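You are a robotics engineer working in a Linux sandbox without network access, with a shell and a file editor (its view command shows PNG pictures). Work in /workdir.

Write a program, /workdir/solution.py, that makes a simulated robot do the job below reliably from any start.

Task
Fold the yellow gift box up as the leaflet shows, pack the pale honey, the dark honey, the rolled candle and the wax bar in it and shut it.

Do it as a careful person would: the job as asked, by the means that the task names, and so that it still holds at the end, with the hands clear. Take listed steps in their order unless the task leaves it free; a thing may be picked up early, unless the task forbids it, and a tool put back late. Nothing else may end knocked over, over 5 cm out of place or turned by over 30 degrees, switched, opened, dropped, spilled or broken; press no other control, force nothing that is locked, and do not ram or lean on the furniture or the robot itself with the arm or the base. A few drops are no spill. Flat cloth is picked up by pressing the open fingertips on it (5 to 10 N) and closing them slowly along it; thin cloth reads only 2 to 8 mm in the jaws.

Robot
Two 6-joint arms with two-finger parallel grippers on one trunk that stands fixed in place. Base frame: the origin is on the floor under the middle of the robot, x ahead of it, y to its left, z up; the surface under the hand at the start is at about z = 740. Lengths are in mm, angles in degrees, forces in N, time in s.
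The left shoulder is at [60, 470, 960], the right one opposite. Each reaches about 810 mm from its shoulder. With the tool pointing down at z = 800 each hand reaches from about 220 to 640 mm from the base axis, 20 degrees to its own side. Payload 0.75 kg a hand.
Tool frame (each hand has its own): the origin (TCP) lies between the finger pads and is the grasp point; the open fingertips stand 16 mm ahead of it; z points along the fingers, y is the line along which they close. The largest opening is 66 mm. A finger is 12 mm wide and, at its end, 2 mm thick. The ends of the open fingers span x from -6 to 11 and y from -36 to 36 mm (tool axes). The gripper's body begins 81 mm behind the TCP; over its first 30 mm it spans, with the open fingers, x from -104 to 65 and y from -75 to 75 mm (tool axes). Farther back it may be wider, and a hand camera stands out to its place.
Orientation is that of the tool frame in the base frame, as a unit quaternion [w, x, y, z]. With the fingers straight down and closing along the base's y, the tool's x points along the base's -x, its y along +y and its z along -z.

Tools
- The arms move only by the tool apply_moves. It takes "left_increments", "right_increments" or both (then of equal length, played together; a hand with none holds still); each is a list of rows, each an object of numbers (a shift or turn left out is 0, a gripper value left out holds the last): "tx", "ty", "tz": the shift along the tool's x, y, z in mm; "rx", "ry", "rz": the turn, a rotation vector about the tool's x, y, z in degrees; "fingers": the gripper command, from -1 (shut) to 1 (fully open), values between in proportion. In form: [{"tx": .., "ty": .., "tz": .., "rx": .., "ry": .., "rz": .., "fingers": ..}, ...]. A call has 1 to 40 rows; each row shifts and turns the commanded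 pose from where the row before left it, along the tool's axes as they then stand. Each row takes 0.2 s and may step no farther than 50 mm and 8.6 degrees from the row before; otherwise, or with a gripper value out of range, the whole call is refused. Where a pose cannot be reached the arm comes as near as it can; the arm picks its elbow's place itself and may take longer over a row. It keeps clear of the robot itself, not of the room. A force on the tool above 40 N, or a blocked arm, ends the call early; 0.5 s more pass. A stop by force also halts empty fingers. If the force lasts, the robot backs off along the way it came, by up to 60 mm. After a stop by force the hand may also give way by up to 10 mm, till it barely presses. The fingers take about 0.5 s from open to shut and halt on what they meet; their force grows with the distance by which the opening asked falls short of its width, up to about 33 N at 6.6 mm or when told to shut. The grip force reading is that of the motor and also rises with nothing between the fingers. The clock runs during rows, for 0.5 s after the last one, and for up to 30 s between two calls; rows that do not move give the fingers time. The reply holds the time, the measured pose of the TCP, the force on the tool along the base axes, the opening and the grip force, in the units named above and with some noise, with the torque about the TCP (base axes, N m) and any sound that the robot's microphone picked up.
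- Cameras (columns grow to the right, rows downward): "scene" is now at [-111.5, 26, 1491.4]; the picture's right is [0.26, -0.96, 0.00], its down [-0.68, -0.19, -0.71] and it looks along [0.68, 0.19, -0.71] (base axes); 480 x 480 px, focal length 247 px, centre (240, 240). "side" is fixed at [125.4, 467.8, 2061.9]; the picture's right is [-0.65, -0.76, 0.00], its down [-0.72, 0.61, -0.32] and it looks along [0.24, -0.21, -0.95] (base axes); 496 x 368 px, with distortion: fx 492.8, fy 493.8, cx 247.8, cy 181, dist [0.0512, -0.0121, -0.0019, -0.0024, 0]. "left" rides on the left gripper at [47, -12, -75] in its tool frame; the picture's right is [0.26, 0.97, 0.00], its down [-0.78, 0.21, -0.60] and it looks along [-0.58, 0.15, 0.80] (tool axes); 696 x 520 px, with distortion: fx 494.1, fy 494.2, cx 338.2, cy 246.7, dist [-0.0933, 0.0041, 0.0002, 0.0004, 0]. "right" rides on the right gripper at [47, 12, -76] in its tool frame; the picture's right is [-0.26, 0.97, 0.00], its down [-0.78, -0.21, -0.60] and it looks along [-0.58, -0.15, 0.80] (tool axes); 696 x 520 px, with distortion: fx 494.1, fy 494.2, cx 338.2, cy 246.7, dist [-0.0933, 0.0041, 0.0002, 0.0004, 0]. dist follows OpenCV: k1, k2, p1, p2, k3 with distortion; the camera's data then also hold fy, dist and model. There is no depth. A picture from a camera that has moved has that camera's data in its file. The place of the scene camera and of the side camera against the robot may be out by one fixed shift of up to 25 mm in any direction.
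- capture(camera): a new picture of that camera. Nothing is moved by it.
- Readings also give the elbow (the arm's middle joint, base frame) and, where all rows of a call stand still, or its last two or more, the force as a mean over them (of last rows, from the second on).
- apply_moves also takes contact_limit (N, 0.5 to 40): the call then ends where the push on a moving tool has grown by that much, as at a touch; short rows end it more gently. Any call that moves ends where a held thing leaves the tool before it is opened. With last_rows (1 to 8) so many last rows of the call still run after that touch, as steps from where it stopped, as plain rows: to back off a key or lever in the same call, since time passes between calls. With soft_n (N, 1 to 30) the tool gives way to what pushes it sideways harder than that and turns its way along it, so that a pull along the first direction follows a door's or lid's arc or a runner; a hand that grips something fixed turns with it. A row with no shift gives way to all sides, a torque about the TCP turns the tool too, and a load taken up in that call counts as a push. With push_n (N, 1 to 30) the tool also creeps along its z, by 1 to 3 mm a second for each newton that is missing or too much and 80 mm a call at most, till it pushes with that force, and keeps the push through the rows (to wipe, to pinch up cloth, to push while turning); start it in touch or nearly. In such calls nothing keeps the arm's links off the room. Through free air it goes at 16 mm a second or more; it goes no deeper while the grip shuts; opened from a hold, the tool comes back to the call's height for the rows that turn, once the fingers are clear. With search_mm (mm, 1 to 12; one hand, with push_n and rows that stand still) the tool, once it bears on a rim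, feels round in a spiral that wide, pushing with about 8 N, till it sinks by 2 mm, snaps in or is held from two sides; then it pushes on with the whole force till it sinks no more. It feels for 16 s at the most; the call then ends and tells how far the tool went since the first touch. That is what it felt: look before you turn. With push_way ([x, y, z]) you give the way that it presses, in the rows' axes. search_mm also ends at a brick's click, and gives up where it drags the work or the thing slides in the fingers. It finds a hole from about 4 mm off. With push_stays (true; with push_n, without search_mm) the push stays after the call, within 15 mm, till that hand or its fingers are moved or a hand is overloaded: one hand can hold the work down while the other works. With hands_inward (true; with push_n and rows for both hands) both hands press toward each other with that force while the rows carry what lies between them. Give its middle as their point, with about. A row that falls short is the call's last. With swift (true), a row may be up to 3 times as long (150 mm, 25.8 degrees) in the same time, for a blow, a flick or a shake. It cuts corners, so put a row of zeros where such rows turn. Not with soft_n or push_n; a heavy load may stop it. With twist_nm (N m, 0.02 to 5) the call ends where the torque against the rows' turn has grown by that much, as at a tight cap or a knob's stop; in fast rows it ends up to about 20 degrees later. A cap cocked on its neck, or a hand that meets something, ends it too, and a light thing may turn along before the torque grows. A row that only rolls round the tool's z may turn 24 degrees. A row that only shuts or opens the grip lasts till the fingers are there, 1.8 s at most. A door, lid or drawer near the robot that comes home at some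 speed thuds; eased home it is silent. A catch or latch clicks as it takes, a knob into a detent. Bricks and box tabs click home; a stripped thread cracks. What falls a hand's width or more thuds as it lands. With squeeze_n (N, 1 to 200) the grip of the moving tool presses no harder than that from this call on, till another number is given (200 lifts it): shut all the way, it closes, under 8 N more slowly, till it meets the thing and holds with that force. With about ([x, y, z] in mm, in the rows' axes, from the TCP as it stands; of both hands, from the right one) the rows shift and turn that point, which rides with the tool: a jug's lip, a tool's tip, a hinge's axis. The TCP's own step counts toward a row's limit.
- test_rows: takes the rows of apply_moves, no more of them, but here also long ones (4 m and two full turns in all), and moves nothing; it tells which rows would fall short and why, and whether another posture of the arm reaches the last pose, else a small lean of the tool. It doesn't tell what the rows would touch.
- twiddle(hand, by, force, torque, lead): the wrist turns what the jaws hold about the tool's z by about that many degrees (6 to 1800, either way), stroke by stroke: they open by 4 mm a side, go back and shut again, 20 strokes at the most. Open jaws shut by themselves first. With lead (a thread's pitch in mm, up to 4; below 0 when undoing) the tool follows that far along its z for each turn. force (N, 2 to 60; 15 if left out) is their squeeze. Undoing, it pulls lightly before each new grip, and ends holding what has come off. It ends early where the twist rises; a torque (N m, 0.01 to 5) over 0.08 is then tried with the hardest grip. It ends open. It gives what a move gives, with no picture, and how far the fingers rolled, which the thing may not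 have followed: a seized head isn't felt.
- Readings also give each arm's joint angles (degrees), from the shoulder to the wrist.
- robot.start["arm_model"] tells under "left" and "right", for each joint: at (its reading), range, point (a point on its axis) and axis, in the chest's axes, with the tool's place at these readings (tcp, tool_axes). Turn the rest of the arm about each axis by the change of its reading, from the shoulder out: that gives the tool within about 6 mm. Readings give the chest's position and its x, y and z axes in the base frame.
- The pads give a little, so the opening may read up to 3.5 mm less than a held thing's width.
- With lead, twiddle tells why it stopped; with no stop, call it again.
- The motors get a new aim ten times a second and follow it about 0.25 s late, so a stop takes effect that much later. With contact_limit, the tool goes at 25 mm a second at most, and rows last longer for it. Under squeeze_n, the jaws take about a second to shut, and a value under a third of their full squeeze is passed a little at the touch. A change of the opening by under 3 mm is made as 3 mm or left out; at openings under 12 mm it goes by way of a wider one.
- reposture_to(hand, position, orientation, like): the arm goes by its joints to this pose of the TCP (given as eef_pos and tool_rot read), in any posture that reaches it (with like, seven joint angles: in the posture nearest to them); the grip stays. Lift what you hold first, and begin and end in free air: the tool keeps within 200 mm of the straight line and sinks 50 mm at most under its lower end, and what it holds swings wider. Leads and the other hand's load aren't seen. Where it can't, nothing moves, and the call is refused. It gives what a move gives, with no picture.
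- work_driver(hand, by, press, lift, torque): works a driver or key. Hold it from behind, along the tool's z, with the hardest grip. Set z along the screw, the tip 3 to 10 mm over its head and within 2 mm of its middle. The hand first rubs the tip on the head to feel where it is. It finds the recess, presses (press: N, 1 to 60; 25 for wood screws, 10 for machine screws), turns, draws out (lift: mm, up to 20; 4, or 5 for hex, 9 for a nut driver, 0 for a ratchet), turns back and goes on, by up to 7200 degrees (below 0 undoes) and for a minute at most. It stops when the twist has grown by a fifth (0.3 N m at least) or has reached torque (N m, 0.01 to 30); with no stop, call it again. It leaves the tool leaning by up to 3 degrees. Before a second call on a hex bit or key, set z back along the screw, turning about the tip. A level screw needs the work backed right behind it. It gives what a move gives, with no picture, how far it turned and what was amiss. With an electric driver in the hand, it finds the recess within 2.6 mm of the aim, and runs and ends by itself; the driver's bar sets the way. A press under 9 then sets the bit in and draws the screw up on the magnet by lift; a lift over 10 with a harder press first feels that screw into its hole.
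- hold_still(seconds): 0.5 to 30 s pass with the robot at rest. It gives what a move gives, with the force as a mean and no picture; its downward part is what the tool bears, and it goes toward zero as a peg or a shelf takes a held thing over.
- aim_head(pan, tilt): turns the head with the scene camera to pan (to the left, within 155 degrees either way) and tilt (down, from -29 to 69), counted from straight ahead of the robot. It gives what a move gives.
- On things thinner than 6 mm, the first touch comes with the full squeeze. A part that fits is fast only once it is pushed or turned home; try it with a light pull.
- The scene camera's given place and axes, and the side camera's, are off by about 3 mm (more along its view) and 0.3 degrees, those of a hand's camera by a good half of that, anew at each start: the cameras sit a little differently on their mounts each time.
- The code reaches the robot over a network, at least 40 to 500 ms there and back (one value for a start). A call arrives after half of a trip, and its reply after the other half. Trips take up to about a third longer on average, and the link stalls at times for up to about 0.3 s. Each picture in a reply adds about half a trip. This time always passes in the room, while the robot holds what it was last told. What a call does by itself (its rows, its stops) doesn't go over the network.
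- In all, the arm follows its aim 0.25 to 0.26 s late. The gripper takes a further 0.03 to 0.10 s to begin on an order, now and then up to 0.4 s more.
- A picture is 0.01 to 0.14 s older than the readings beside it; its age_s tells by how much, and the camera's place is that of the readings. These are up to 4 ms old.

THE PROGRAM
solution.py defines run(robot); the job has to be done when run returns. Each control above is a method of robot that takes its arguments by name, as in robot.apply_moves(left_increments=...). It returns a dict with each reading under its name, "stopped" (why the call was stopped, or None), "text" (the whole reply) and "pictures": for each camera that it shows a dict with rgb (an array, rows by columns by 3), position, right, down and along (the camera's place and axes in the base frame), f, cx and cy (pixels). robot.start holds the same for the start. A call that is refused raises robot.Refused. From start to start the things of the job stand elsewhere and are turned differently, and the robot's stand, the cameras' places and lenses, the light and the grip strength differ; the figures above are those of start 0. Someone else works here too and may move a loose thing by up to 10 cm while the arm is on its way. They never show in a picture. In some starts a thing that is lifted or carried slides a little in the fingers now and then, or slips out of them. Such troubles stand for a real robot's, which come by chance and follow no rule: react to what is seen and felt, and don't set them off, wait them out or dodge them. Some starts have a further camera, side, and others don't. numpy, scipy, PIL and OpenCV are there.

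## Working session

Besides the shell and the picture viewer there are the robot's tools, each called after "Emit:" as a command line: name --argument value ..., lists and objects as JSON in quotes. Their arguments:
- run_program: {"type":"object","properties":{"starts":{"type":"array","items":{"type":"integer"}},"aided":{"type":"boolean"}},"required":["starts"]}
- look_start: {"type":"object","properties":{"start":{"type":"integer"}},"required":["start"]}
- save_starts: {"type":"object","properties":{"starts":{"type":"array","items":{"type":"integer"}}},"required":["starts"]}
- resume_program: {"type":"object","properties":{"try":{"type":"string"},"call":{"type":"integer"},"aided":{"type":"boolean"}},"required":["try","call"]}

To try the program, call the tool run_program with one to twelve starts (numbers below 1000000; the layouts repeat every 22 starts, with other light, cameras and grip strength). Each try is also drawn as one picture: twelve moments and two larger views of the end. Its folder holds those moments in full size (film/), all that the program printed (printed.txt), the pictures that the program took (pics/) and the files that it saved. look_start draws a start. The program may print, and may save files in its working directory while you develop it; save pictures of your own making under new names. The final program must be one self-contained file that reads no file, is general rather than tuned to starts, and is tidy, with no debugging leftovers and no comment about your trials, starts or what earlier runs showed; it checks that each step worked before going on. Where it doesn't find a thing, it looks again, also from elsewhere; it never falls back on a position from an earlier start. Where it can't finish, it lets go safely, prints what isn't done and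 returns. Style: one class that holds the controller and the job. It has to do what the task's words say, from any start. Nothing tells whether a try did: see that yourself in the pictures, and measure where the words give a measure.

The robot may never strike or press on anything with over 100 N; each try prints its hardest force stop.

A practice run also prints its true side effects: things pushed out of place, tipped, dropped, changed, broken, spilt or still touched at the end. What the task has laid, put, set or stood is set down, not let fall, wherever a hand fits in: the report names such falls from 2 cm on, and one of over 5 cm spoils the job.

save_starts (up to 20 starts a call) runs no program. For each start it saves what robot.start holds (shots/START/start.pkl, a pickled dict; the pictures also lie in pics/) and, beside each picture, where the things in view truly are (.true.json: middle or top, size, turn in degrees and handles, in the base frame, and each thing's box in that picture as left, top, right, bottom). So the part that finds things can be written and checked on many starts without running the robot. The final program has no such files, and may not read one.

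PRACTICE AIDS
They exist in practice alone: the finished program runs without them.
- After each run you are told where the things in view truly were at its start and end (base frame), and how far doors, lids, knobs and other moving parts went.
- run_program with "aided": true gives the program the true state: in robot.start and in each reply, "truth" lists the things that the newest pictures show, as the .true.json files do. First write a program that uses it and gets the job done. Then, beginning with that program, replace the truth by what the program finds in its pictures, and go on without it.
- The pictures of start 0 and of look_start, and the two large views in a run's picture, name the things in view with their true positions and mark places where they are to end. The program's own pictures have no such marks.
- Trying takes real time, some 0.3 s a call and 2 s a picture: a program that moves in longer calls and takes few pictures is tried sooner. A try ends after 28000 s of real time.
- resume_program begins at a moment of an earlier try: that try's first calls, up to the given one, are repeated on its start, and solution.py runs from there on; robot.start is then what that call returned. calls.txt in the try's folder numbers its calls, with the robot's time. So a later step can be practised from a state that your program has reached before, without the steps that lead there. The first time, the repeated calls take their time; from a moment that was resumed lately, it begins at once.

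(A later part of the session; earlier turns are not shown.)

```bash
cd /workdir && ls && wc -l lib3.py man.py && cat lib3.py
```

```text
dry.py
full.txt
job.txt
lay.py
lib0.py
lib1.py
lib2.py
lib3.py
man.py
man_old.py
mk.sh
ov.py
p2.sh
pics
plot.py
poses.pkl
pr.sh
runs
seg.py
shots
show.py
solution.py
start0
t1.py
t10.py
t11.py
t12.py
t13.py
t14.py
t15.py
t16.py
t17.py
t2.py
t3.py
t4.py
t5.py
t6.py
t7.py
t8.py
t9.py
tb.py
v
  222 lib3.py
  142 man.py
  364 total
import numpy as np, cv2, pickle
from scipy.spatial.transform import Rotation as Rot
np.set_printoptions(precision=1,suppress=True,linewidth=200)
def qR(q): return Rot.from_quat([q[1],q[2],q[3],q[0]]).as_matrix()
def rv(v): return cv2.Rodrigues(np.radians(np.asarray(v,float)))[0]
def lg(R): return Rot.from_matrix(R).as_rotvec(degrees=True)
def Rx(a): return rv([a,0,0])
def Ry(a): return rv([0,a,0])
def Rz(a): return rv([0,0,a])
def T(R=np.eye(3),p=(0,0,0)):
    M=np.eye(4); M[:3,:3]=R; M[:3,3]=p; return M
def inv(M): return T(M[:3,:3].T,-M[:3,:3].T@M[:3,3])
def ap(M,P): return np.asarray(P,float)@M[:3,:3].T+M[:3,3]
DOWN=np.diag([-1.,1,-1])
J=[0,1,3,4,5,6]
def ry(a): c,s=np.cos(np.radians(a)),np.sin(np.radians(a)); return np.array([[c,0,s],[0,1,0],[-s,0,c]])
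def rz(a): c,s=np.cos(np.radians(a)),np.sin(np.radians(a)); return np.array([[c,-s,0],[s,c,0],[0,0,1]])
class Kin:
    def __init__(s,start,h):
        m=start['arm_model'][h]; s.rng=np.array(m['range'])[J]; s.sg=-1 if h=='left' else 1
        s.o=np.array([60,-470*s.sg+.1,960.2]); s.up=np.array([59.55,0,300]); s.fore=300.; s.hand=199.8
    def chain(s,q):
        R1=rz(s.sg*q[0]); R2=R1@ry(q[1]); R3=R2@ry(q[2]); R4=R3@rz(s.sg*q[3]); R5=R4@ry(q[4]); R6=R5@rz(s.sg*q[5])
        e=s.o+R2@s.up; w=e+R3[:,2]*s.fore
        return T(R6,w+R6[:,2]*s.hand),np.array([s.o,s.o,e,e+R3[:,2]*200,w,w+R6[:,2]*105]),np.array([s.sg*R1[:,2],R1[:,1],R1[:,1],s.sg*R3[:,2],R4[:,1],s.sg*R6[:,2]])
    def fk(s,q): return s.chain(q)[0]
    def jac(s,q):
        M,P,A=s.chain(q)
        return M,np.vstack([np.radians(np.cross(A,M[:3,3]-P)).T,A.T])
    def ik(s,G,like,branch=(1,-1)):
        w=G[:3,3]-G[:3,2]*s.hand-s.o; r=np.hypot(w[0],w[1]); d=np.linalg.norm(w); u=np.linalg.norm(s.up); a0=np.degrees(np.arctan2(s.up[0],s.up[2]))
        ac=lambda c:np.degrees(np.arccos(np.clip(c,-1,1))); az=np.degrees(np.arctan2(w[1],w[0]))
        q2=np.degrees(np.arctan2(r,w[2]))-ac((u*u+d*d-s.fore**2)/(2*u*d))-a0; q3=180-ac((u*u+s.fore**2-d*d)/(2*u*s.fore))+a0
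        R=(rz(az)@ry(q2+q3)).T@G[:3,:3]; out=[]
        for b in branch:
            q4=np.degrees(np.arctan2(b*R[1,2],b*R[0,2])); q5=b*ac(R[2,2]); X=(rz(q4)@ry(q5)).T@R
            q=np.array([s.sg*az,q2,q3,s.sg*q4,q5,s.sg*np.degrees(np.arctan2(X[1,0],X[0,0]))]); q[[3,5]]+=360*np.round((np.asarray(like)-q)[[3,5]]/360); out.append(q)
        q=min(out,key=lambda q:np.abs(q-like).sum())
        return q,max(0,d-u-s.fore+3,(s.rng[:,0]-q).max(),(q-s.rng[:,1]).max())
def campose(c): return T(Rot.from_matrix(np.array([c['right'],c['down'],c['along']]).T).as_matrix(),c['position'])
def Kd(c): return np.array([[c['f'],0,c['cx']],[0,c.get('fy',c['f']),c['cy']],[0,0,1.]]),np.array(c.get('dist',[0]*5),float)
def proj(c,Pc):
    K,d=Kd(c); z=np.maximum(Pc[...,2],1e-3); x=Pc[...,0]/z; y=Pc[...,1]/z; r=np.minimum(x*x+y*y,2.0)
    g=1+d[0]*r+d[1]*r*r+d[4]*r**3
    return np.stack([K[0,0]*(x*g+2*d[2]*x*y+d[3]*(r+2*x*x))+K[0,2],K[1,1]*(y*g+d[2]*(r+2*y*y)+2*d[3]*x*y)+K[1,2]],-1)
def rays(c,uv):
    K,d=Kd(c); u=cv2.undistortPoints(np.asarray(uv,float).reshape(-1,1,2),K,d).reshape(-1,2)
    return np.c_[u,np.ones(len(u))]
def tool(r,h): return T(qR(r[h+'_tool_rot']),r[h+'_eef_pos'])
def joints(r,h): return np.array(r[h+'_joint angles'])[J]
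_out=[]
def say(*a): _out.append(' '.join(map(str,a))); open('out.txt','w').write('\n'.join(_out)+'\n')
TIP=T(p=[4,0,16])
def unit(v): v=np.asarray(v,float); return v/np.linalg.norm(v)
def pose(p,axis=(0,0,-1),jaw=(0,1,0)):
    z=unit(axis); x=unit(np.cross(jaw,z)); return T(np.c_[x,np.cross(z,x),z],p)
def about(p,axis,a): R=rv(unit(axis)*a); return T(R,np.asarray(p,float)-R@p)
def sh(x=0,y=0,z=0): return T(p=[x,y,z])
FLIP=T(Rz(180))
def torq(kin,q):
    M,P,A=kin.chain(q); g=np.array([0,0,-9.81e-3])
    ms=[(1,.8,(P[1]+P[2])/2+.2*(P[2]-P[1])),(2,.32,P[2]+(P[3]-P[2])*.55),(3,.41,P[3]+(P[4]-P[3])*.5),(4,.12,P[4]+(P[5]-P[4])*.5),(5,.7,ap(M,[-12,0,-110]))]
    return np.array([sum(A[j]@np.cross(c-P[j],m*g) for k,m,c in ms if k>=j) for j in range(6)])
def lerp(A,G,t): return T(A[:3,:3]@rv(lg(A[:3,:3].T@G[:3,:3])*t),A[:3,3]+(G[:3,3]-A[:3,3])*t)
def sym(h): return h+[(x,-y) for x,y in h[::-1]]
PAN={'base':(None,None,None,sym([(-56.5,93.3),(56.5,93.3)])),
 'fw':('base',(-56.5,0),(0,1),sym([(-56.5,90),(-119.3,90)])),'bw':('base',(56.5,0),(0,-1),sym([(56.5,90),(119.5,90)])),
 'lid':('bw',(119.5,0),(0,-1),sym([(119.5,82),(229.2,82)])),
 'tuck':('lid',(229.2,0),(0,-1),sym([(229.2,78.2),(265,78.2),(273.1,76.7),(280.4,72.2),(285.3,65.6),(287.6,55.2)]))}
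for k,s_ in(('l',1),('r',-1)):
    m=lambda P,a=1:[(x*a,y*s_) for x,y in P]; E_=[(59.8,90),(117.3,90),(115.8,117.2),(102.3,142.7),(64.3,142.7),(60,138.5)]
    PAN[k+'fe']=('fw',(0,90*s_),(s_,0),m(E_,-1)); PAN[k+'be']=('bw',(0,90*s_),(s_,0),m(E_))
    PAN[k+'ow']=('base',(0,93.3*s_),(s_,0),m([(-58.2,93.3),(58.2,93.3),(58.2,156.3),(-58.2,156.3)]))
    PAN[k+'wt']=(k+'ow',(0,156.3*s_),(s_,0),m([(-54,156.3),(54,156.3),(54,163.2),(-54,163.2)]))
    PAN[k+'iw']=(k+'wt',(0,163.2*s_),(s_,0),m([(-53.9,163.2),(53.9,163.2),(51,224.4),(-51,224.4)]))
    PAN[k+'lw']=('lid',(0,82*s_),(s_,0),m([(122.8,82),(123.9,91),(127.7,100),(134.3,109.6),(143.8,118.9),(157.5,129.3),(169.2,136.4),(204.3,136.4),(223.6,82)]))
def panel(n,A):
    par,p,ax,_=PAN[n]
    return np.eye(4) if par is None else panel(par,A)@about([*p,1.4],[*ax,0],A.get(n,0))
def cuboid(x,y,d,st=6):
    g=np.stack(np.meshgrid(*[np.linspace(a,b,int((b-a)/st)+2) for a,b in(x,y,d)],indexing='ij'),-1); m=np.ones(g.shape[:3],bool); m[1:-1,1:-1,1:-1]=0
    return g[m]*[1,1,-1]
BODY=dict(rail=cuboid((-29,21),(-75,75),(97,127)),mount=cuboid((-108,-24),(-28,28),(97,150)),cam=cuboid((16,61),(-35,15),(78,125)),wrist=cuboid((-39,31),(-40,40),(127,230)))
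FING=np.array([(u*min(5.2+.4*d,27),v*(2+.305*min(d,70)),-d) for d in np.r_[0:30:3,30:98:5] for u in np.linspace(-1,1,9) for v in(0,.5,1)])
def parts(w): return dict(BODY,fp=FING+[0,w/2,0],fm=(FING+[0,w/2,0])*[1,-1,1])
def pdist(P,poly):
    a=np.array(poly,float); d=np.roll(a,-1,0)-a; r=P[:,None,:2]-a; t=np.clip((r*d).sum(2)/(d*d).sum(1),0,1)
    e=np.linalg.norm(r-t[...,None]*d,axis=2).min(1); c=d[:,0]*r[...,1]-d[:,1]*r[...,0]; e[(c>=0).all(1)|(c<=0).all(1)]=0
    return np.hypot(e,P[:,2]-1.4)-1.4
def clear(G,w,A,lim=8,skip=()):
    out={}
    for k,P in parts(w).items():
        P=ap(G,P)
        if P[:,2].min()<lim: out[k+'/table']=int(P[:,2].min())
        for n in PAN:
            if n in skip and k[0]=='f': continue
            d=pdist(ap(inv(panel(n,A)),P),PAN[n][3]).min()
            if d<lim: out[k+'/'+n]=int(round(d))
    return out
SAG=np.array([0,.166,.134,.6,.4,0]); FR0=np.array([.21,.63,.46,.2,.29,.31]); FR1=np.array([0,.083,0,.107,.18,0]); STIFF=np.array([2.5,4.2,7,.8,2.5,.5])
class Arm:
    def __init__(s,start,h):
        s.h=h; s.kin=Kin(start,h); s.cmd=tool(start,h); s.cam=inv(s.cmd)@campose(start['pictures'][h]); s.loose=True
        s.off=np.zeros(6); s.shift=np.zeros(3); s.bias=np.zeros(6); s.q=s.read(start); s.dir=np.zeros(6); s.f=1
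    def tip(s,q): return T(p=s.shift)@s.kin.fk(q+s.off)@TIP
    def solve(s,G,q):
        q,e=s.kin.ik(T(p=-s.shift)@G@inv(TIP),q+s.off); return q-s.off,e
    def read(s,r): return s.kin.ik(tool(r,s.h),joints(r,s.h))[0]
    def lead(s,q,F=None):
        t=torq(s.kin,q); ff=np.zeros(6) if F is None else s.kin.jac(q)[1][:3].T@np.array(F,float)*.0573; d=s.dir
        return ff/STIFF+(FR0+FR1*np.abs(t-ff))*d-SAG*t+s.bias
    def row(s,q,f,F=None):
        s.dir=np.clip(s.dir+(q-s.est)/(.06 if F is None else .4),-1,1); s.est=s.q=q
        G=s.kin.fk(q+s.lead(q,F)); D=inv(s.cmd)@G; n=int(max(np.linalg.norm(D[:3,3])/48,np.linalg.norm(lg(D[:3,:3]))/8.4))+1; out=[]; A=s.cmd
        for i in range(1,n+1):
            M=lerp(A,G,i/n); D=inv(s.cmd)@M; s.cmd=M
            out.append(dict(zip(('tx','ty','tz','rx','ry','rz','fingers'),map(float,np.r_[D[:3,3],lg(D[:3,:3]),f]))))
        s.f=f; return out
def short(k): return {'lid':'lid','tuck flap':'tuck','lid flap':'tuck'}.get(k,''.join(w[0] for w in k.split()))
PIV={'row':(0,-93.3),'low':(0,93.3),'fw':(-56.5,0),'bw':(56.5,0)}
class C:
    v=0
    def __init__(s,robot,state=None):
        s.r=robot; s.last=robot.start; s.log=[]; s.n=0; s.states={}; s.A={}; s.h='L'; s.slip=np.zeros(3); s.corr=np.zeros(3); s.F=np.zeros(3); s.dry=type(robot).__name__=='Mock'
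        if state:
            d,s.box,s.A=pickle.loads(state); s.a={}
            for h in d: s.a[h]=a=Arm.__new__(Arm); a.__dict__=d[h]; a.kin=Kin(robot.start,a.h)
        else: s.a={h[0].upper():Arm(robot.start,h) for h in('left','right')}
    @property
    def arm(s): return s.a[s.h]
    def now(s): return inv(s.box)@s.arm.tip(s.arm.read(s.last))
    def aim(s): return inv(s.box)@s.arm.tip(s.arm.q)
    def width(s): return s.last[s.arm.h+'_gripper_width']
    def path(s,Gs,step=25,turn=5.5):
        a=s.arm; A=s.aim(); q=a.q; out=[]
        for G in Gs:
            n=int(max(1,np.ceil(np.linalg.norm(G[:3,3]-A[:3,3])/step-1e-3),np.ceil(np.linalg.norm(lg(A[:3,:3].T@G[:3,:3]))/turn-1e-3)))
            for i in range(1,n+1):
                q1,e=a.solve(s.box@lerp(A,G,i/n),q); m=int(np.ceil(np.abs(q1-q).max()/(1.6*turn)+1e-6))
                out+=[q+(q1-q)*j/m for j in range(1,m+1)]; q=q1
                if e>1: say('unreachable',q,round(e))
            A=G
        return out
    def play(s,qs,w=None,F=None,learn=False,**k):
        a=s.arm; q0=a.read(s.last); a.est=(q0 if F is None else a.q).copy(); F=None if F is None else s.box[:3,:3]@F
        fs=np.full(len(qs),a.f) if w is None else np.interp(np.linspace(0,1,len(qs)+1)[1:],np.linspace(0,1,np.size(w)),np.minimum(np.atleast_1d(w)/33-1,1))
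        rows=[r for q,f in zip(qs,fs) for r in a.row(q,f,F)]
        for i in range(0,len(rows),40):
            s.last=s.r.apply_moves(**{a.h+'_increments':rows[i:i+40]},**k); s.n+=1
            if s.last['stopped']:
                say(s.n,'STOP',s.last['stopped'][:110]); a.q=a.read(s.last); a.cmd=tool(s.last,a.h); a.bias=a.bias-a.lead(a.q); a.loose=True; break
        if learn:
            q1=a.read(s.last); a.bias+=np.where((np.abs(q1-q0)>.25)|((a.q-q1)*a.dir>0),.7,0)*(a.q-q1)
        s.keep()
        ex=[l for l in s.last['text'].split('\n') if l and not l.startswith(('left','right','clock','chest','head','stop'))]
        if ex: say(s.n,'text:',ex)
    def go(s,Gs,w=None,step=25,turn=5.5,**k): s.play(s.path([Gs] if isinstance(Gs,np.ndarray) else Gs,step,turn),w,**k)
    def settle(s,G,w=None,n=2):
        s.go(G,w); G=G if isinstance(G,np.ndarray) else G[-1]
        for _ in range(n):
            if np.linalg.norm(s.now()[:3,3]-G[:3,3])<1.0: break
            a=s.arm; e=a.q-a.read(s.last); a.bias+=np.where(e*a.dir>0,.8,0)*e; s.go(G)
        if not s.arm.loose: s.arm.bias*=.5
    def press(s,F,**k):
        a=s.arm; a.dir[1:3]=np.clip(a.kin.jac(a.q)[1][:3].T@s.box[:3,:3]@F*.0573,-1,1)[1:3]; s.play([a.q]*2,F=F,**k)
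    def bear(s,Gs,F,w=None,**k):
        """in firm contact: the path rides on where the tip has really got to"""
        a=s.arm; F=np.array(F,float); s.go([T(p=s.slip)@G for G in Gs],w,turn=3,F=F+s.corr,**k)
        if s.dry: return
        if s.last['stopped']: s.slip=(s.now()-Gs[-1])[:3,3]; a.bias*=0; return
        s.slip=(s.now()-Gs[-1])[:3,3]; a.q=a.solve(s.box@T(p=s.slip)@Gs[-1],a.q)[0]
        s.F=-s.box[:3,:3].T@s.last[a.h+'_force']; s.corr[2]=np.clip(s.corr[2]+.4*(F-s.F)[2],-8,8)
    def wait(s,t): s.last=s.r.hold_still(seconds=t); s.n+=1; s.keep()
    def best(s,Gs,flips=(0,1)):
        """flip and start posture with the widest joint margins along the poses"""
        a=s.arm; out=[]
        for f in flips:
            for b in(1,-1):
                q=np.zeros(6); qs=[]
                for G in Gs:
                    G=T(p=-a.shift)@s.box@G@(FLIP if f else np.eye(4))@inv(TIP); q,e=a.kin.ik(G,q,(b,)); qs.append(q)
                qs=np.array(qs); m=min((qs-a.kin.rng[:,0]).min(),(a.kin.rng[:,1]-qs).min(),np.abs(qs[:,4]).min(),qs[:,2].min()-15); out.append((m-.01*np.abs(qs[:,3]).max(),f,qs-a.off))
        return max(out,key=lambda o:o[0])
    def jump(s,G,like=None):
        a=s.arm; q,e=a.solve(s.box@G,a.q if like is None else np.array(like,float)); a.bias=np.zeros(6); a.dir=np.zeros(6); qc=q+a.lead(q); M=a.kin.fk(qc)
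        s.last=s.r.reposture_to(hand=a.h,position=M[:3,3].tolist(),orientation=np.roll(Rot.from_matrix(M[:3,:3]).as_quat(),1).tolist(),like=np.insert(qc,2,0).tolist()); s.n+=1
        a.cmd=M; a.q=q; a.loose=False; s.keep()
        if e>1 or s.last['stopped'] or np.abs(a.read(s.last)-q).max()>3: say('jump',q,e,a.read(s.last)-q,s.last['stopped'])
    def swing(s,q1,w=None):
        """by the joints, in free air"""
        q=s.arm.q; n=int(np.ceil(np.abs(q1-q).max()/1.5))+1; qs=[]; A=s.arm.kin.fk(q)
        for i in range(1,n+1):
            qi=q+(q1-q)*i/n; G=s.arm.kin.fk(qi)
            if i==n or np.linalg.norm(G[:3,3]-A[:3,3])>22 or np.linalg.norm(lg(A[:3,:3].T@G[:3,:3]))>4.5: qs.append(qi); A=G
        s.play(qs,w)
    def keep(s): s.states[s.n]=pickle.dumps(({h:{k:v for k,v in a.__dict__.items() if k!='kin'} for h,a in s.a.items()},s.box,s.A)); pickle.dump(s.states,open('states.pkl','wb'))
    def truth(s): return {short(t['name'].replace('yellow gift box ','')) if 'gift box ' in t['name'] else t['name']:t for t in s.last.get('truth',[])}
    def rep(s,tag=''):
        t=s.truth(); b=t.get('yellow gift box'); B=inv(s.box); A={k:round(v['now']) for k,v in t.items() if 'now' in v}
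        ch={k:v for k,v in A.items() if abs(v-s.A.get(k,0))>1.5}; s.A.update(ch); yaw=np.degrees(np.arctan2(s.box[1,0],s.box[0,0]))
        say(s.n,tag,s.aim()[:3,3].round(),'e',(s.now()-s.aim())[:3,3],'F',(B[:3,:3]@s.last[s.arm.h+'_force']).round(),'w',s.width(),'g',round(s.last[s.arm.h+'_grasp_force']),'box',*((ap(B,b['centre']).round(),int((b['yaw']+90-yaw+90)%180-90),b['tilt']) if b else ''),' '.join(f'{k}={v}' for k,v in ch.items())); s.keep()
    def snap(s,c,tag=''):
        r=s.r.capture(camera=c); s.n+=1; p=dict(r['pictures'][c]); s.last=dict(s.last,truth=r.get('truth',[]))
        s.log.append(dict(tag=tag,cam=c,pic=p,read={k:v for k,v in s.last.items() if k!='pictures'},n=s.n,box=s.box,tip=s.box@s.now(),A=dict(s.A))); s.keep()
        pickle.dump(dict(log=s.log),open('log.pkl','wb')); return p
    def rebox(s):
        if s.dry: return
        t=s.truth(); A=[(0,0)]; b=t['yellow gift box']; Bq=[b['centre'][:2]]
        for n,p in PIV.items():
            if n in t: A.append(p); Bq.append(t[n]['pivot'][:2])
        A=np.array(A,float);Bq=np.array(Bq); a=A-A.mean(0);q=Bq-Bq.mean(0); num=(a[:,0]*q[:,1]-a[:,1]*q[:,0]).sum(); den=(a*q).sum(); y=np.radians(b['yaw']+90)
        if np.cos(y)*s.box[0,0]+np.sin(y)*s.box[1,0]<0: y+=np.pi
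        R=Rz(np.degrees(np.arctan2(num+1e4*np.sin(y),den+1e4*np.cos(y)))); s.box=T(R,np.r_[Bq.mean(0)-R[:2,:2]@A.mean(0),740]); s.keep()
def resume(robot,run,n):
    import glob
    c=C(robot,pickle.load(open(glob.glob(f'/workdir/runs/{run:03d}_*/states.pkl')[0],'rb'))[n]); c.n=n; return c
def start0(robot):
    if 'left' not in robot.start['pictures']: robot.start['pictures']=pickle.load(open('/workdir/shots/0/start.pkl','rb'))['pictures']
    c=C(robot); c.box=T(Rz(-14.45),[401,294,740])
    c.a['L'].off=np.array([-.21,-.02,.08,0,1.49,-1.39]); c.a['L'].shift=np.array([4.4,-1.1,0])
    c.a['R'].off=np.array([-.71,-.29,.12,1.76,.97,1.24])
    return c
```

```bash
cd /workdir && cat man.py && cat mk.sh pr.sh p2.sh full.txt
```

```text
class Halt(Exception): pass
def run(robot):
    try: job(robot)
    except Halt as e: say('HALT',e)
def S(a): return np.sin(np.radians(a))
def Co(a): return np.cos(np.radians(a))
I4=np.eye(4)
def need(c,k,lo,hi=999):
    if not c.dry and not lo<=c.A.get(k,0)<=hi: c.snap('side'); c.snap('left'); raise Halt(f'{k} {c.A.get(k,0)}')
def plan(c,Gs,flips=(0,1),tag=''):
    m,f,qs=c.best(Gs,flips); say('best',tag,round(m),f,qs[0].round())
    if m<2: say(qs.round()); raise Halt('margin')
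    return (FLIP if f else I4),qs[0]
def column(c,q,top):
    """postures straight up from q, the wrist kept within its range"""
    a=c.arm; G=a.tip(q); dz=max(1,top+740-G[2,3]); qs=[]
    for z in np.linspace(0,dz,int(dz/22)+2): q=a.solve(sh(z=z)@G,q)[0]; qs.append(np.r_[q[:4],np.clip(q[4],-95,112),q[5]])
    return qs
def travel(c,q,w=None,top=255):
    """over the box to the posture q"""
    a=c.arm; other=q[4]*a.q[4]<0 or a.loose; top+=45*other; down=column(c,q,top)[::-1]
    c.play(column(c,a.q,top),w)
    if other: c.jump(inv(c.box)@a.tip(down[0]),down[0])
    else: c.swing(down[0])
    c.play(down)
    if not c.dry and np.abs(a.read(c.last)-q).max()>5: raise Halt(f'off {a.read(c.last)-q}')
def see(c,tag=''): c.snap('side',tag); c.rep(tag); c.rebox()
def steer(c,goal,F=18):
    a,b=np.array([66,136,2.8]),np.array([110,97,2.8]); G=pose((a+b)/2,jaw=a-b); w=np.linalg.norm(a-b)-2; D=inv(c.box)@goal
    path=[lerp(I4,D,t)@G for t in np.linspace(0,1,7)]; X,q=plan(c,[sh(z=60)@G]+path); path=[P@X for P in path]
    c.swing(q,w); c.settle(sh(z=6)@path[0]); c.go(path[0],step=2); c.press([0,0,-F]); c.rep('press'); c.slip=np.zeros(3); c.corr=np.zeros(3)
    for P in path[1:]: c.go(P,step=8,turn=2,F=[0,0,-F])
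    c.go([sh(z=6)@path[-1],sh(z=60)@path[-1]],step=10); c.box=goal; see(c,'steered')
def straddle(c,crease,out,w,then,flips,back=4,l0=-2.6,N=21):
    """jaws across a crease: one fingertip on the card behind it, the other beyond the flap's edge"""
    out=np.array(out,float); ax=np.cross(out,[0,0,1]); B=np.array([*crease,0])-out*back
    def Q0(z,l,w): return about(B+[0,0,z]-out*(2 if l>0 else 0),ax,l)@pose(B+[0,0,z]+out*w/2,jaw=out)
    X,q=plan(c,[Q0(70,0,66)]+then(Q0),flips); Q=lambda *a:Q0(*a)@X
    travel(c,q,w,110 if c.A.get('bw',0)<20 else 200); c.settle(Q(8,l0,w)); c.go(Q(2.6,l0,w),step=2); c.press([0,0,-N]); c.slip=np.zeros(3); c.corr=np.zeros(3)
    return Q
def stroke(c,crease,out,name,L,rest=0,to=57,flips=(0,1),N=21,H=4,sq=10,da=8,gap=2,back=4,grip=True):
    """raises a flap; gives the tool's pose once the flap stands upright between the jaws"""
    out=np.array(out,float); rest=rest if rest>3 else 0; reach=L*Co(rest)+1.4*S(rest); back=7.5 if rest>24 and grip else back; w0=min(66,reach+back+gap+(4 if rest else 0)); back=min(back,w0-reach-gap); l0=-2.6
    Q=straddle(c,crease,out,w0,lambda Q:[Q(2.8,l,62) for l in range(0,to,5)],flips,back,l0,N); F=np.array([0,0,-N]); FH=F-out*H
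    def note(a): return f"{a}:{c.truth().get(name,{}).get('now',0):.0f},{c.width():.1f},g{c.last['left_grasp_force']:.0f},F{c.F@out:.0f},{-c.F[2]:.0f},s{c.slip@out:.1f}"
    if rest>24 and grip:
        ws=np.linspace(w0,40,8); c.bear([Q(2.4,l0,u) for u in np.r_[ws[1:],40,40]],F,np.r_[ws,40,40],squeeze_n=10); tr=[note('try')]
        if c.width()<44:
            ws=np.linspace(40,10,8); c.bear([Q(2.4,-1,u) for u in ws[1:]],F*.8,ws); say(*tr,note('shut')); return Q
    else:
        w1=back+reach-1; c.bear([Q(2.4,l0,u) for u in np.interp(range(7),[0,4],[w0,w1])],FH,w1-(8 if rest else 2),squeeze_n=7); tr=[note('sq')]
    w=c.width() if not c.dry else reach
    for a in np.r_[3,10:to-3:da,to]:
        c.bear([Q(2.4,a,w)],FH,w-7,squeeze_n=sq if 3<a<20 else 8); tr.append(note(a))
        if (c.width()<w-5.5 and c.last['left_grasp_force']<2.5 or c.last['stopped']) and not c.dry: tr.append('LOST'); break
    else: c.wait(3)
    ws=np.interp(range(5),[0,2],[c.width(),min(66,w+8)]); c.corr*=0; c.bear([Q(2.4,a,u) for u in ws],[0,0,-12],ws[-1]); say(*tr,note('o'))
    P=c.aim(); c.go([sh(z=3)@P,sh(z=10)@P,sh(z=30)@P,Q(90,0,60)])
    if c.arm.loose: c.jump(Q(90,0,60))
    see(c,name)
def script(c,P,K,**k):
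    for a,b in zip(K,K[1:]): ks=dense([a,b],6); c.go([P(*u) for u in ks[1:]],np.abs(ks[:,-1])*(max(abs(a[-1]),abs(b[-1]))>3),turn=4,**k); c.rep(b)
WPATH=[(0,48,0),(20,42,0),(40,33,0),(60,22,0),(80,8,-1),(100,-5,-2),(120,-15,-2),(137,-20,-2),(154,-24,-2)]
def wallpose(n,th,e,dz=0,sg=52):
    sx=1 if n[1]=='b' else -1; s=1 if n[0]=='l' else -1
    return sh(z=dz)@panel(n,{n[1]+'w':th,n:e})@pose([98*sx,122*s,1.4],[-Co(sg)*sx,-s*S(sg),0],[0,0,1])
def wall(c,n,mid):
    sx=1 if n[1]=='b' else -1; s=1 if n[0]=='l' else -1
    for k in range(3):
        r=c.A.get(n,0) if not c.dry else [0,27,45][k]
        if r>16: break
        stroke(c,(85*sx,90*s),(0,s,0),n,52.7,r,to=48,N=22,grip=False,flips=(0,))
    need(c,n,17); D=inv(c.box)@mid; path=[wallpose(n,*p) for p in WPATH[:-2]]+[sh(z=3*(0<t<1))@lerp(I4,D,t)@wallpose(n,*WPATH[-2]) for t in np.linspace(0,1,7 if sx>0 else 1)]+[D@wallpose(n,*WPATH[-1])]
    X,q=plan(c,[sh(z=60)@wallpose(n,0,48)@sh(z=-50)]+path+[D@wallpose(n,92,0)],(int(sx<0),)); H=lambda *a:wallpose(n,*a)@X; pre=H(0,48)
    travel(c,q,56,110); c.settle([sh(z=-1)@pre@sh(z=-50),sh(z=-1)@pre]);  c.go([pre]*5,[56,0],squeeze_n=200); c.rep('grip')
    c.go([G@X for G in path],turn=3,step=15); c.box=mid
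    c.wait(4); c.rep('held')
    c.go([H(120,-10,-1),H(92,0)],turn=3); c.rep('back'); c.go([H(92,0)]*2,30); c.go(H(92,0)@sh(z=-60)); see(c,'off')
def earpose(sx,s,B,al,be,ph,w):
    """B: pinning fingertip (u from the wall, v from the ear's hinge); al, be: lean outward and away from the wall; ph: roll"""
    U,V=np.array([-sx,0,0.]),np.array([0,s,0.]); up=unit(U*np.tan(np.radians(be))+V*np.tan(np.radians(al))+[0,0,1])
    j=-U*Co(ph)-V*S(ph); j[2]=-(j@up)/up[2]; j=unit(j); G=pose(np.array([56.5*sx,90*s,2.8])+U*B[0]+V*B[1]+j*w/2,-up,j)
    return sh(z=5.2*abs(G[2,0])+2*max(j[2],0))@G
def dense(K,n=4): K=np.array(K,float); return np.array([np.interp(np.arange(0,len(K)-1+1e-6,1/n),range(len(K)),K[:,i]) for i in range(K.shape[1])]).T
def carry(c,goal,over=0,Y=-35):
    a=c.A.get('fw',80); H=lambda th:panel('fw',dict(fw=th))@pose([-56.5-20,Y,1.4],[1,0,0],[0,0,1]); D=inv(c.box)@goal
    path=[lerp(I4,D,t)@H(a) for t in np.linspace(0,1,5)]; X,q=plan(c,[H(a)@sh(z=-80)]+path+([D@H(over)] if over else []))
    travel(c,q,30); c.settle(H(a)@X); c.go([H(a)@X]*3,0,squeeze_n=200); c.go([sh(z=1)@P@X for P in path],step=12,turn=3); c.box=goal; c.rep('carried')
    if over: c.go(sh(z=-1)@H(over)@X,turn=3); c.rep('over'); c.wait(4); a=84
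    c.go(H(a)@X,turn=3); c.go([H(a)@X]*2,30); c.go(H(a)@X@sh(z=-80)); see(c,'carry')
def ear(c,n,B=(46,36),K=[(36,2,0,66),(33,16,15,28),(22,22,50,28),(2,18,60,66)],N=13):
    sx=1 if n[1]=='b' else -1; s=1 if n[0]=='l' else -1; K=[(36,-2,4,66),(36,2,12,27),(33,16,30,26),(22,22,50,28),(2,18,60,66)] if sx<0 else [(46,-3,5,66),(46,0,12,27),(42,22,36,24),(26,28,54,32),(8,27,60,66)]; ks=dense(K,8); Gs=[earpose(sx,s,B,*k) for k in ks]; F=[0,0,-N]
    X,q=plan(c,[Gs[0]@sh(z=-80)]+Gs[::2],(int(s<0),),tag=n); Gs=[G@X for G in Gs]
    travel(c,q,66); c.settle([Gs[0]@sh(z=-40),sh(z=6)@Gs[0]]); c.go(Gs[0],step=2); c.press(F); c.slip=np.zeros(3); c.corr=np.zeros(3); c.rep('press')
    m=4
    for i in range(1,len(ks),m):
        c.bear(Gs[i:i+m],F,ks[i-1:i+m,3],squeeze_n=20)
        if c.v:
            c.rep(ks[i+m-1].round())
    c.wait(3); c.rep('top'); ws=np.linspace(66,25,7)
    c.bear([earpose(sx,s,B,*K[-1][:3],w)@X for w in ws[1:]],[0,0,-N*.7],ws); P=c.aim(); c.go([sh(z=5)@P,sh(z=100)@P]); see(c,n); need(c,n,65)
def sidepose(s,Y,z,lam,w=0,X0=-9,sg=15):
    """(Y,z): the tip of the outer finger (w>0) or of the inner one (w<0); lam: lean outward"""
    return T(Rx(-s*lam),[X0,s*Y,z])@pose([0,-s*w/2,5.2*S(sg)],[S(sg),0,-Co(sg)])
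def flap(ow,wt,t,d):
    u=lambda a:np.array([Co(a),S(a)]); return np.array([93.3,1.4])+63*u(ow)+6.9*u(ow+wt)+d*u(t)
def rock(c,s,goal,roll=92):
    a=88; O=sh(-9*(88-c.A.get('fw',80))/17); H=lambda th:panel('fw',dict(fw=th))@pose([-56.5-20,-20*s,1.4],[Co(25),s*S(25),0],[0,0,-s]); D=inv(c.box)@goal
    R=lambda r:about([-58.2,0,0],[0,-1,0],np.interp(r,[40,90],[0,22]))@about([0,93.3*s,1.4],[-s,0,0],r)@H(90); rs=np.linspace(0,roll,13)
    path=[lerp(I4,D,t)@H(a+(90-a)*t) for t in np.linspace(0,1,5)]; X,q=plan(c,[O@H(a)@sh(z=-80)]+path+[D@R(r) for r in rs],(0,))
    travel(c,q,40); c.settle(O@H(a)); c.go([lerp(O,I4,t)@H(a) for t in(.3,.6,1,1,1)],[40,10,0],squeeze_n=200); c.go([sh(z=1)@P for P in path],step=12,turn=3); c.box=goal; c.rep('carried')
    c.go([R(r) for r in rs],turn=4); c.wait(2); c.snap('scene'); c.rep('roll'); c.go([R(r) for r in rs[::-1]],turn=6); c.rep('back')
    c.go([H(88)]*3,30); c.go(H(88)@sh(z=-80)); see(c,'rock')
def side(c,s,d=40):
    k='l' if s>0 else 'r'; P=lambda *a:sidepose(s,*a); ow=c.A.get(k+'ow',0) if not c.dry else 48; t0=ow+c.A.get(k+'wt',0)+c.A.get(k+'iw',0)
    path=[P(*flap(o,w,t,d),90-t) for o,w,t in dense([(ow,0,t0),(70,8,86),(84,17,118),(86,18,150)],4)]
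    X,q=plan(c,[P(*flap(ow,0,t0,100),90-t0)]+path+[P(60,60,l) for l in range(-60,25,10)]+[P(90,20,0)],(0,),'side')
    travel(c,q,32); c.settle(path[0]); c.go([path[0]]*3,0,squeeze_n=200); c.rep('grip')
    for i in range(1,13,4): c.go(path[i:i+4],turn=4); c.rep(i)
    c.snap('scene')
def tuckin(c,s):
    P=lambda *a:sidepose(s,*a)
    script(c,P,[(62,92,-60,3),(62,92,-58,30),(60,83,-20,34),(58,68,18,34),(58,64,18,0),(58,63,-14,0),(58,63,-14,-62),(62,42,0,-50)]); c.snap('scene')
    script(c,P,[(62,42,0,-50),(72,33,0,-30),(84,28,0,-11),(90,28,0,0)],squeeze_n=20); c.snap('scene'); c.snap('left')
def upright(c,s):
    n='lbe' if s>0 else 'rbe'; H=lambda th,e:T(p=ap(panel(n,{'bw':th,n:e}),[56.5+36,s*122,1.4]))@pose([0,0,0],[S(30),0,-Co(30)]); th,e=(c.A['bw'],c.A[n]) if not c.dry else (75,78)
    X,q=plan(c,[H(th,e)@sh(z=-70),H(th,e),H(92,88)],(0,)); travel(c,q,34); c.settle(H(th,e)); c.go([H(th,e)]*3,0,squeeze_n=8); c.rep('ear')
    c.go([H(92,88),sh(z=-4)@H(92,88)],step=4); c.rep('down'); c.go([c.aim()]*2,30); c.go(c.aim()@sh(z=-70)); see(c,'upright')
def push(c,Gs,w,N,**k):
    """rows relative to the aim, the robot keeping a downward push"""
    a=c.arm; A=c.aim(); rows=[]; ws=np.interp(np.linspace(0,1,len(Gs)+1)[1:],np.linspace(0,1,np.size(w)),np.atleast_1d(w)); way=A[:3,:3].T@[0,0,-1]
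    for G,u in zip(Gs,ws):
        D=inv(A@inv(TIP))@G@inv(TIP); A=G; a.f=min(1,u/33-1); rows.append(dict(zip(('tx','ty','tz','rx','ry','rz','fingers'),map(float,np.r_[D[:3,3],lg(D[:3,:3]),a.f]))))
    t=c.last['clock']; c.last=c.r.apply_moves(**{a.h+'_increments':rows},**(dict(push_n=N,push_way=way.tolist(),push_stays=True) if N else {}),**k); c.n+=1; a.q=a.solve(c.box@A,a.q)[0]; a.loose=True
    ex=[l for l in c.last['text'].split('\n') if l and not l.startswith(('left','right','clock','chest','head'))]; ex and say(ex)
def pry(c,n,N=15,to=46):
    sx=1 if n[1]=='b' else -1; s=1 if n[0]=='l' else -1; P=lambda z,l,w,d=0:sidepose(s,85-d,z,l,-w,85*sx,0)
    X,q=plan(c,[P(70,0,61)]+[P(2,-l,61) for l in range(0,to,5)],(0,)); travel(c,q,61,200); c.settle(P(8,3,61)); c.go(P(3,3,61),step=2)
    push(c,[P(3,3,61)]*3,61,N); c.rep('push'); push(c,[P(3,3,u,d) for u,d in((59,1),(57,2),(57,2),(57,2))],52,N,squeeze_n=8); c.rep('sq')
    for l0,l1 in((-3,3),(3,22),(22,to),(to,to),(to,18)):
        push(c,[P(3+2*S(l),-l,57,2+l/10) for l in np.linspace(l0,l1,7)[1:]],49,N,squeeze_n=8 if l0<0 else 5); c.rep(l1)
    G=c.aim(); push(c,[G@sh(z=-z) for z in(3,8,14,25,40)],62,0); c.rep('up'); c.jump(P(90,0,60)); see(c,n)
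cd /workdir; cat lib3.py man.py - > solution.py; python3 dry.py $1 && sed 's/  */ /g' /tmp/dry/out.txt | grep -E "^(jump|unreach|CLR|best)" | head -${2:-12}
d=$(ls -d /workdir/runs/* | tail -1); echo $d; cat $d/out.txt | sed 's/  */ /g' | cut -c1-${1:-230}
/workdir/pr.sh 300 | sed -E 's/\[[^]]*\] e \[[^]]*\] //; s/\.([] ])/\1/g' | grep -v -E "^best|press|^sq|^try"
W=T(Rz(-10),[425,390,740])
def job(robot):
    c=start0(robot); c.jump(c.aim())
    steer(c,T(Rz(30),[385,340,740])); wall(c,'lbe',W); need(c,'bw',80); wall(c,'lfe',c.box); need(c,'fw',80)
    for n in('lfe','rfe','rbe','lbe'): ear(c,n)
    for s in(-1,1): rock(c,s,W)
```

Emit:
resume_program --try "060_start0" --call 51 --aided true

```text
start 0: the program ran to its end; ended at 178 s after 34 calls; force stops 0; side effects: none; picture: runs/062_start0/film.png
truly, at the start (base frame, mm): yellow gift box middle [401.0, 294.0, 741.0], turned -104.0 degrees; pale honey middle [479.0, -148.0, 767.0], turned 146.0 degrees; yellow gift box inside top [405.0, 293.0, 743.0], turned -104.0 degrees; dark honey middle [413.0, -103.0, 767.0], turned 146.0 degrees; rolled candle middle [536.0, -65.0, 765.0], turned 146.0 degrees; wax bar middle [469.0, -20.0, 758.0], turned -124.0 degrees; yellow gift box right outer wall middle [370.0, 173.0, 741.0], turned to -0.0 degrees (shut 90.0, open 0.0); yellow gift box right front ear middle [288.0, 204.0, 741.0], turned to -0.0 degrees (shut 90.0, open 0.0); honey gift fittings board middle [474.0, -84.0, 744.0], turned 146.0 degrees; yellow gift box right wall top middle [361.0, 139.0, 741.0], turned to 0.0 degrees (shut 90.0, open 0.0); yellow gift box front wall middle [316.0, 316.0, 741.0], turned to 0.0 degrees (shut 90.0, open 0.0); yellow gift box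 right back ear middle [456.0, 161.0, 741.0], turned to 0.0 degrees (shut 90.0, open 0.0); yellow gift box right inner wall middle [353.0, 106.0, 741.0], turned to 0.0 degrees (shut 90.0, open 0.0); yellow gift box back wall middle [486.0, 272.0, 741.0], turned to -0.0 degrees (shut 90.0, open 0.0); yellow gift box left front ear middle [345.0, 427.0, 741.0], turned to -0.0 degrees (shut 90.0, open 0.0); yellow gift box left outer wall middle [432.0, 415.0, 741.0], turned to -0.0 degrees (shut 90.0, open 0.0)
truly, at the end (base frame, mm): yellow gift box middle [417.0, 385.0, 742.0], turned -104.0 degrees; pale honey middle [479.0, -148.0, 767.0], turned 146.0 degrees; yellow gift box inside top [421.0, 384.0, 743.0], turned -104.0 degrees; dark honey middle [413.0, -103.0, 767.0], turned 146.0 degrees; rolled candle middle [536.0, -65.0, 765.0], turned 146.0 degrees; wax bar middle [469.0, -20.0, 758.0], turned -124.0 degrees; yellow gift box right front ear middle [305.0, 295.0, 742.0], turned to 1.7 degrees (shut 90.0, open 0.0); yellow gift box right outer wall middle [387.0, 264.0, 742.0], turned to 0.1 degrees (shut 90.0, open 0.0); yellow gift box right wall top middle [378.0, 230.0, 742.0], turned to 0.6 degrees (shut 90.0, open 0.0); yellow gift box front wall middle [332.0, 406.0, 742.0], turned to -0.0 degrees (shut 90.0, open 0.0); yellow gift box right inner wall middle [370.0, 197.0, 742.0], turned to 0.6 degrees (shut 90.0, open 0.0); yellow gift box right lid wing middle [462.0, 265.0, 859.0], turned to 1.1 degrees (shut 90.0, open 0.0); yellow gift box right back ear middle [452.0, 258.0, 771.0], turned to -9.0 degrees (shut 90.0, open 0.0); yellow gift box lid middle [488.0, 367.0, 858.0], turned to 0.0 degrees (shut 90.0, open 0.0); yellow gift box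 back wall middle [476.0, 370.0, 773.0], turned to 81.7 degrees (shut 90.0, open 0.0); yellow gift box tuck flap middle [500.0, 364.0, 940.0], turned to 0.5 degrees (shut 90.0, open 0.0)
truly, parts that move: yellow gift box right outer wall turns from 90 (shut) to 0 (open) degrees: -0 at the start, -0 to 0.1 on the way, 0.1 at the end; yellow gift box right front ear turns from 90 (shut) to 0 (open) degrees: -0 at the start, -0 to 7 on the way, 1.7 at the end; yellow gift box right wall top turns from 90 (shut) to 0 (open) degrees: 0 at the start, 0 to 0.6 on the way, 0.6 at the end; yellow gift box front wall turns from 90 (shut) to 0 (open) degrees: 0 at the start, 0 to 0.8 on the way, -0 at the end; yellow gift box right back ear turns from 90 (shut) to 0 (open) degrees: 0 at the start, -9.1 to 0 on the way, -9 at the end; yellow gift box right inner wall turns from 90 (shut) to 0 (open) degrees: 0 at the start, 0 to 0.6 on the way, 0.6 at the end; yellow gift box back wall turns from 90 (shut) to 0 (open) degrees: -0 at the start, -0 to 85 on the way, 81.7 at the end; yellow gift box left front ear turns from 90 (shut) to 0 (open) degrees: -0 at the start, -0 to 52.6 on the way, 19.9 at the end
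```

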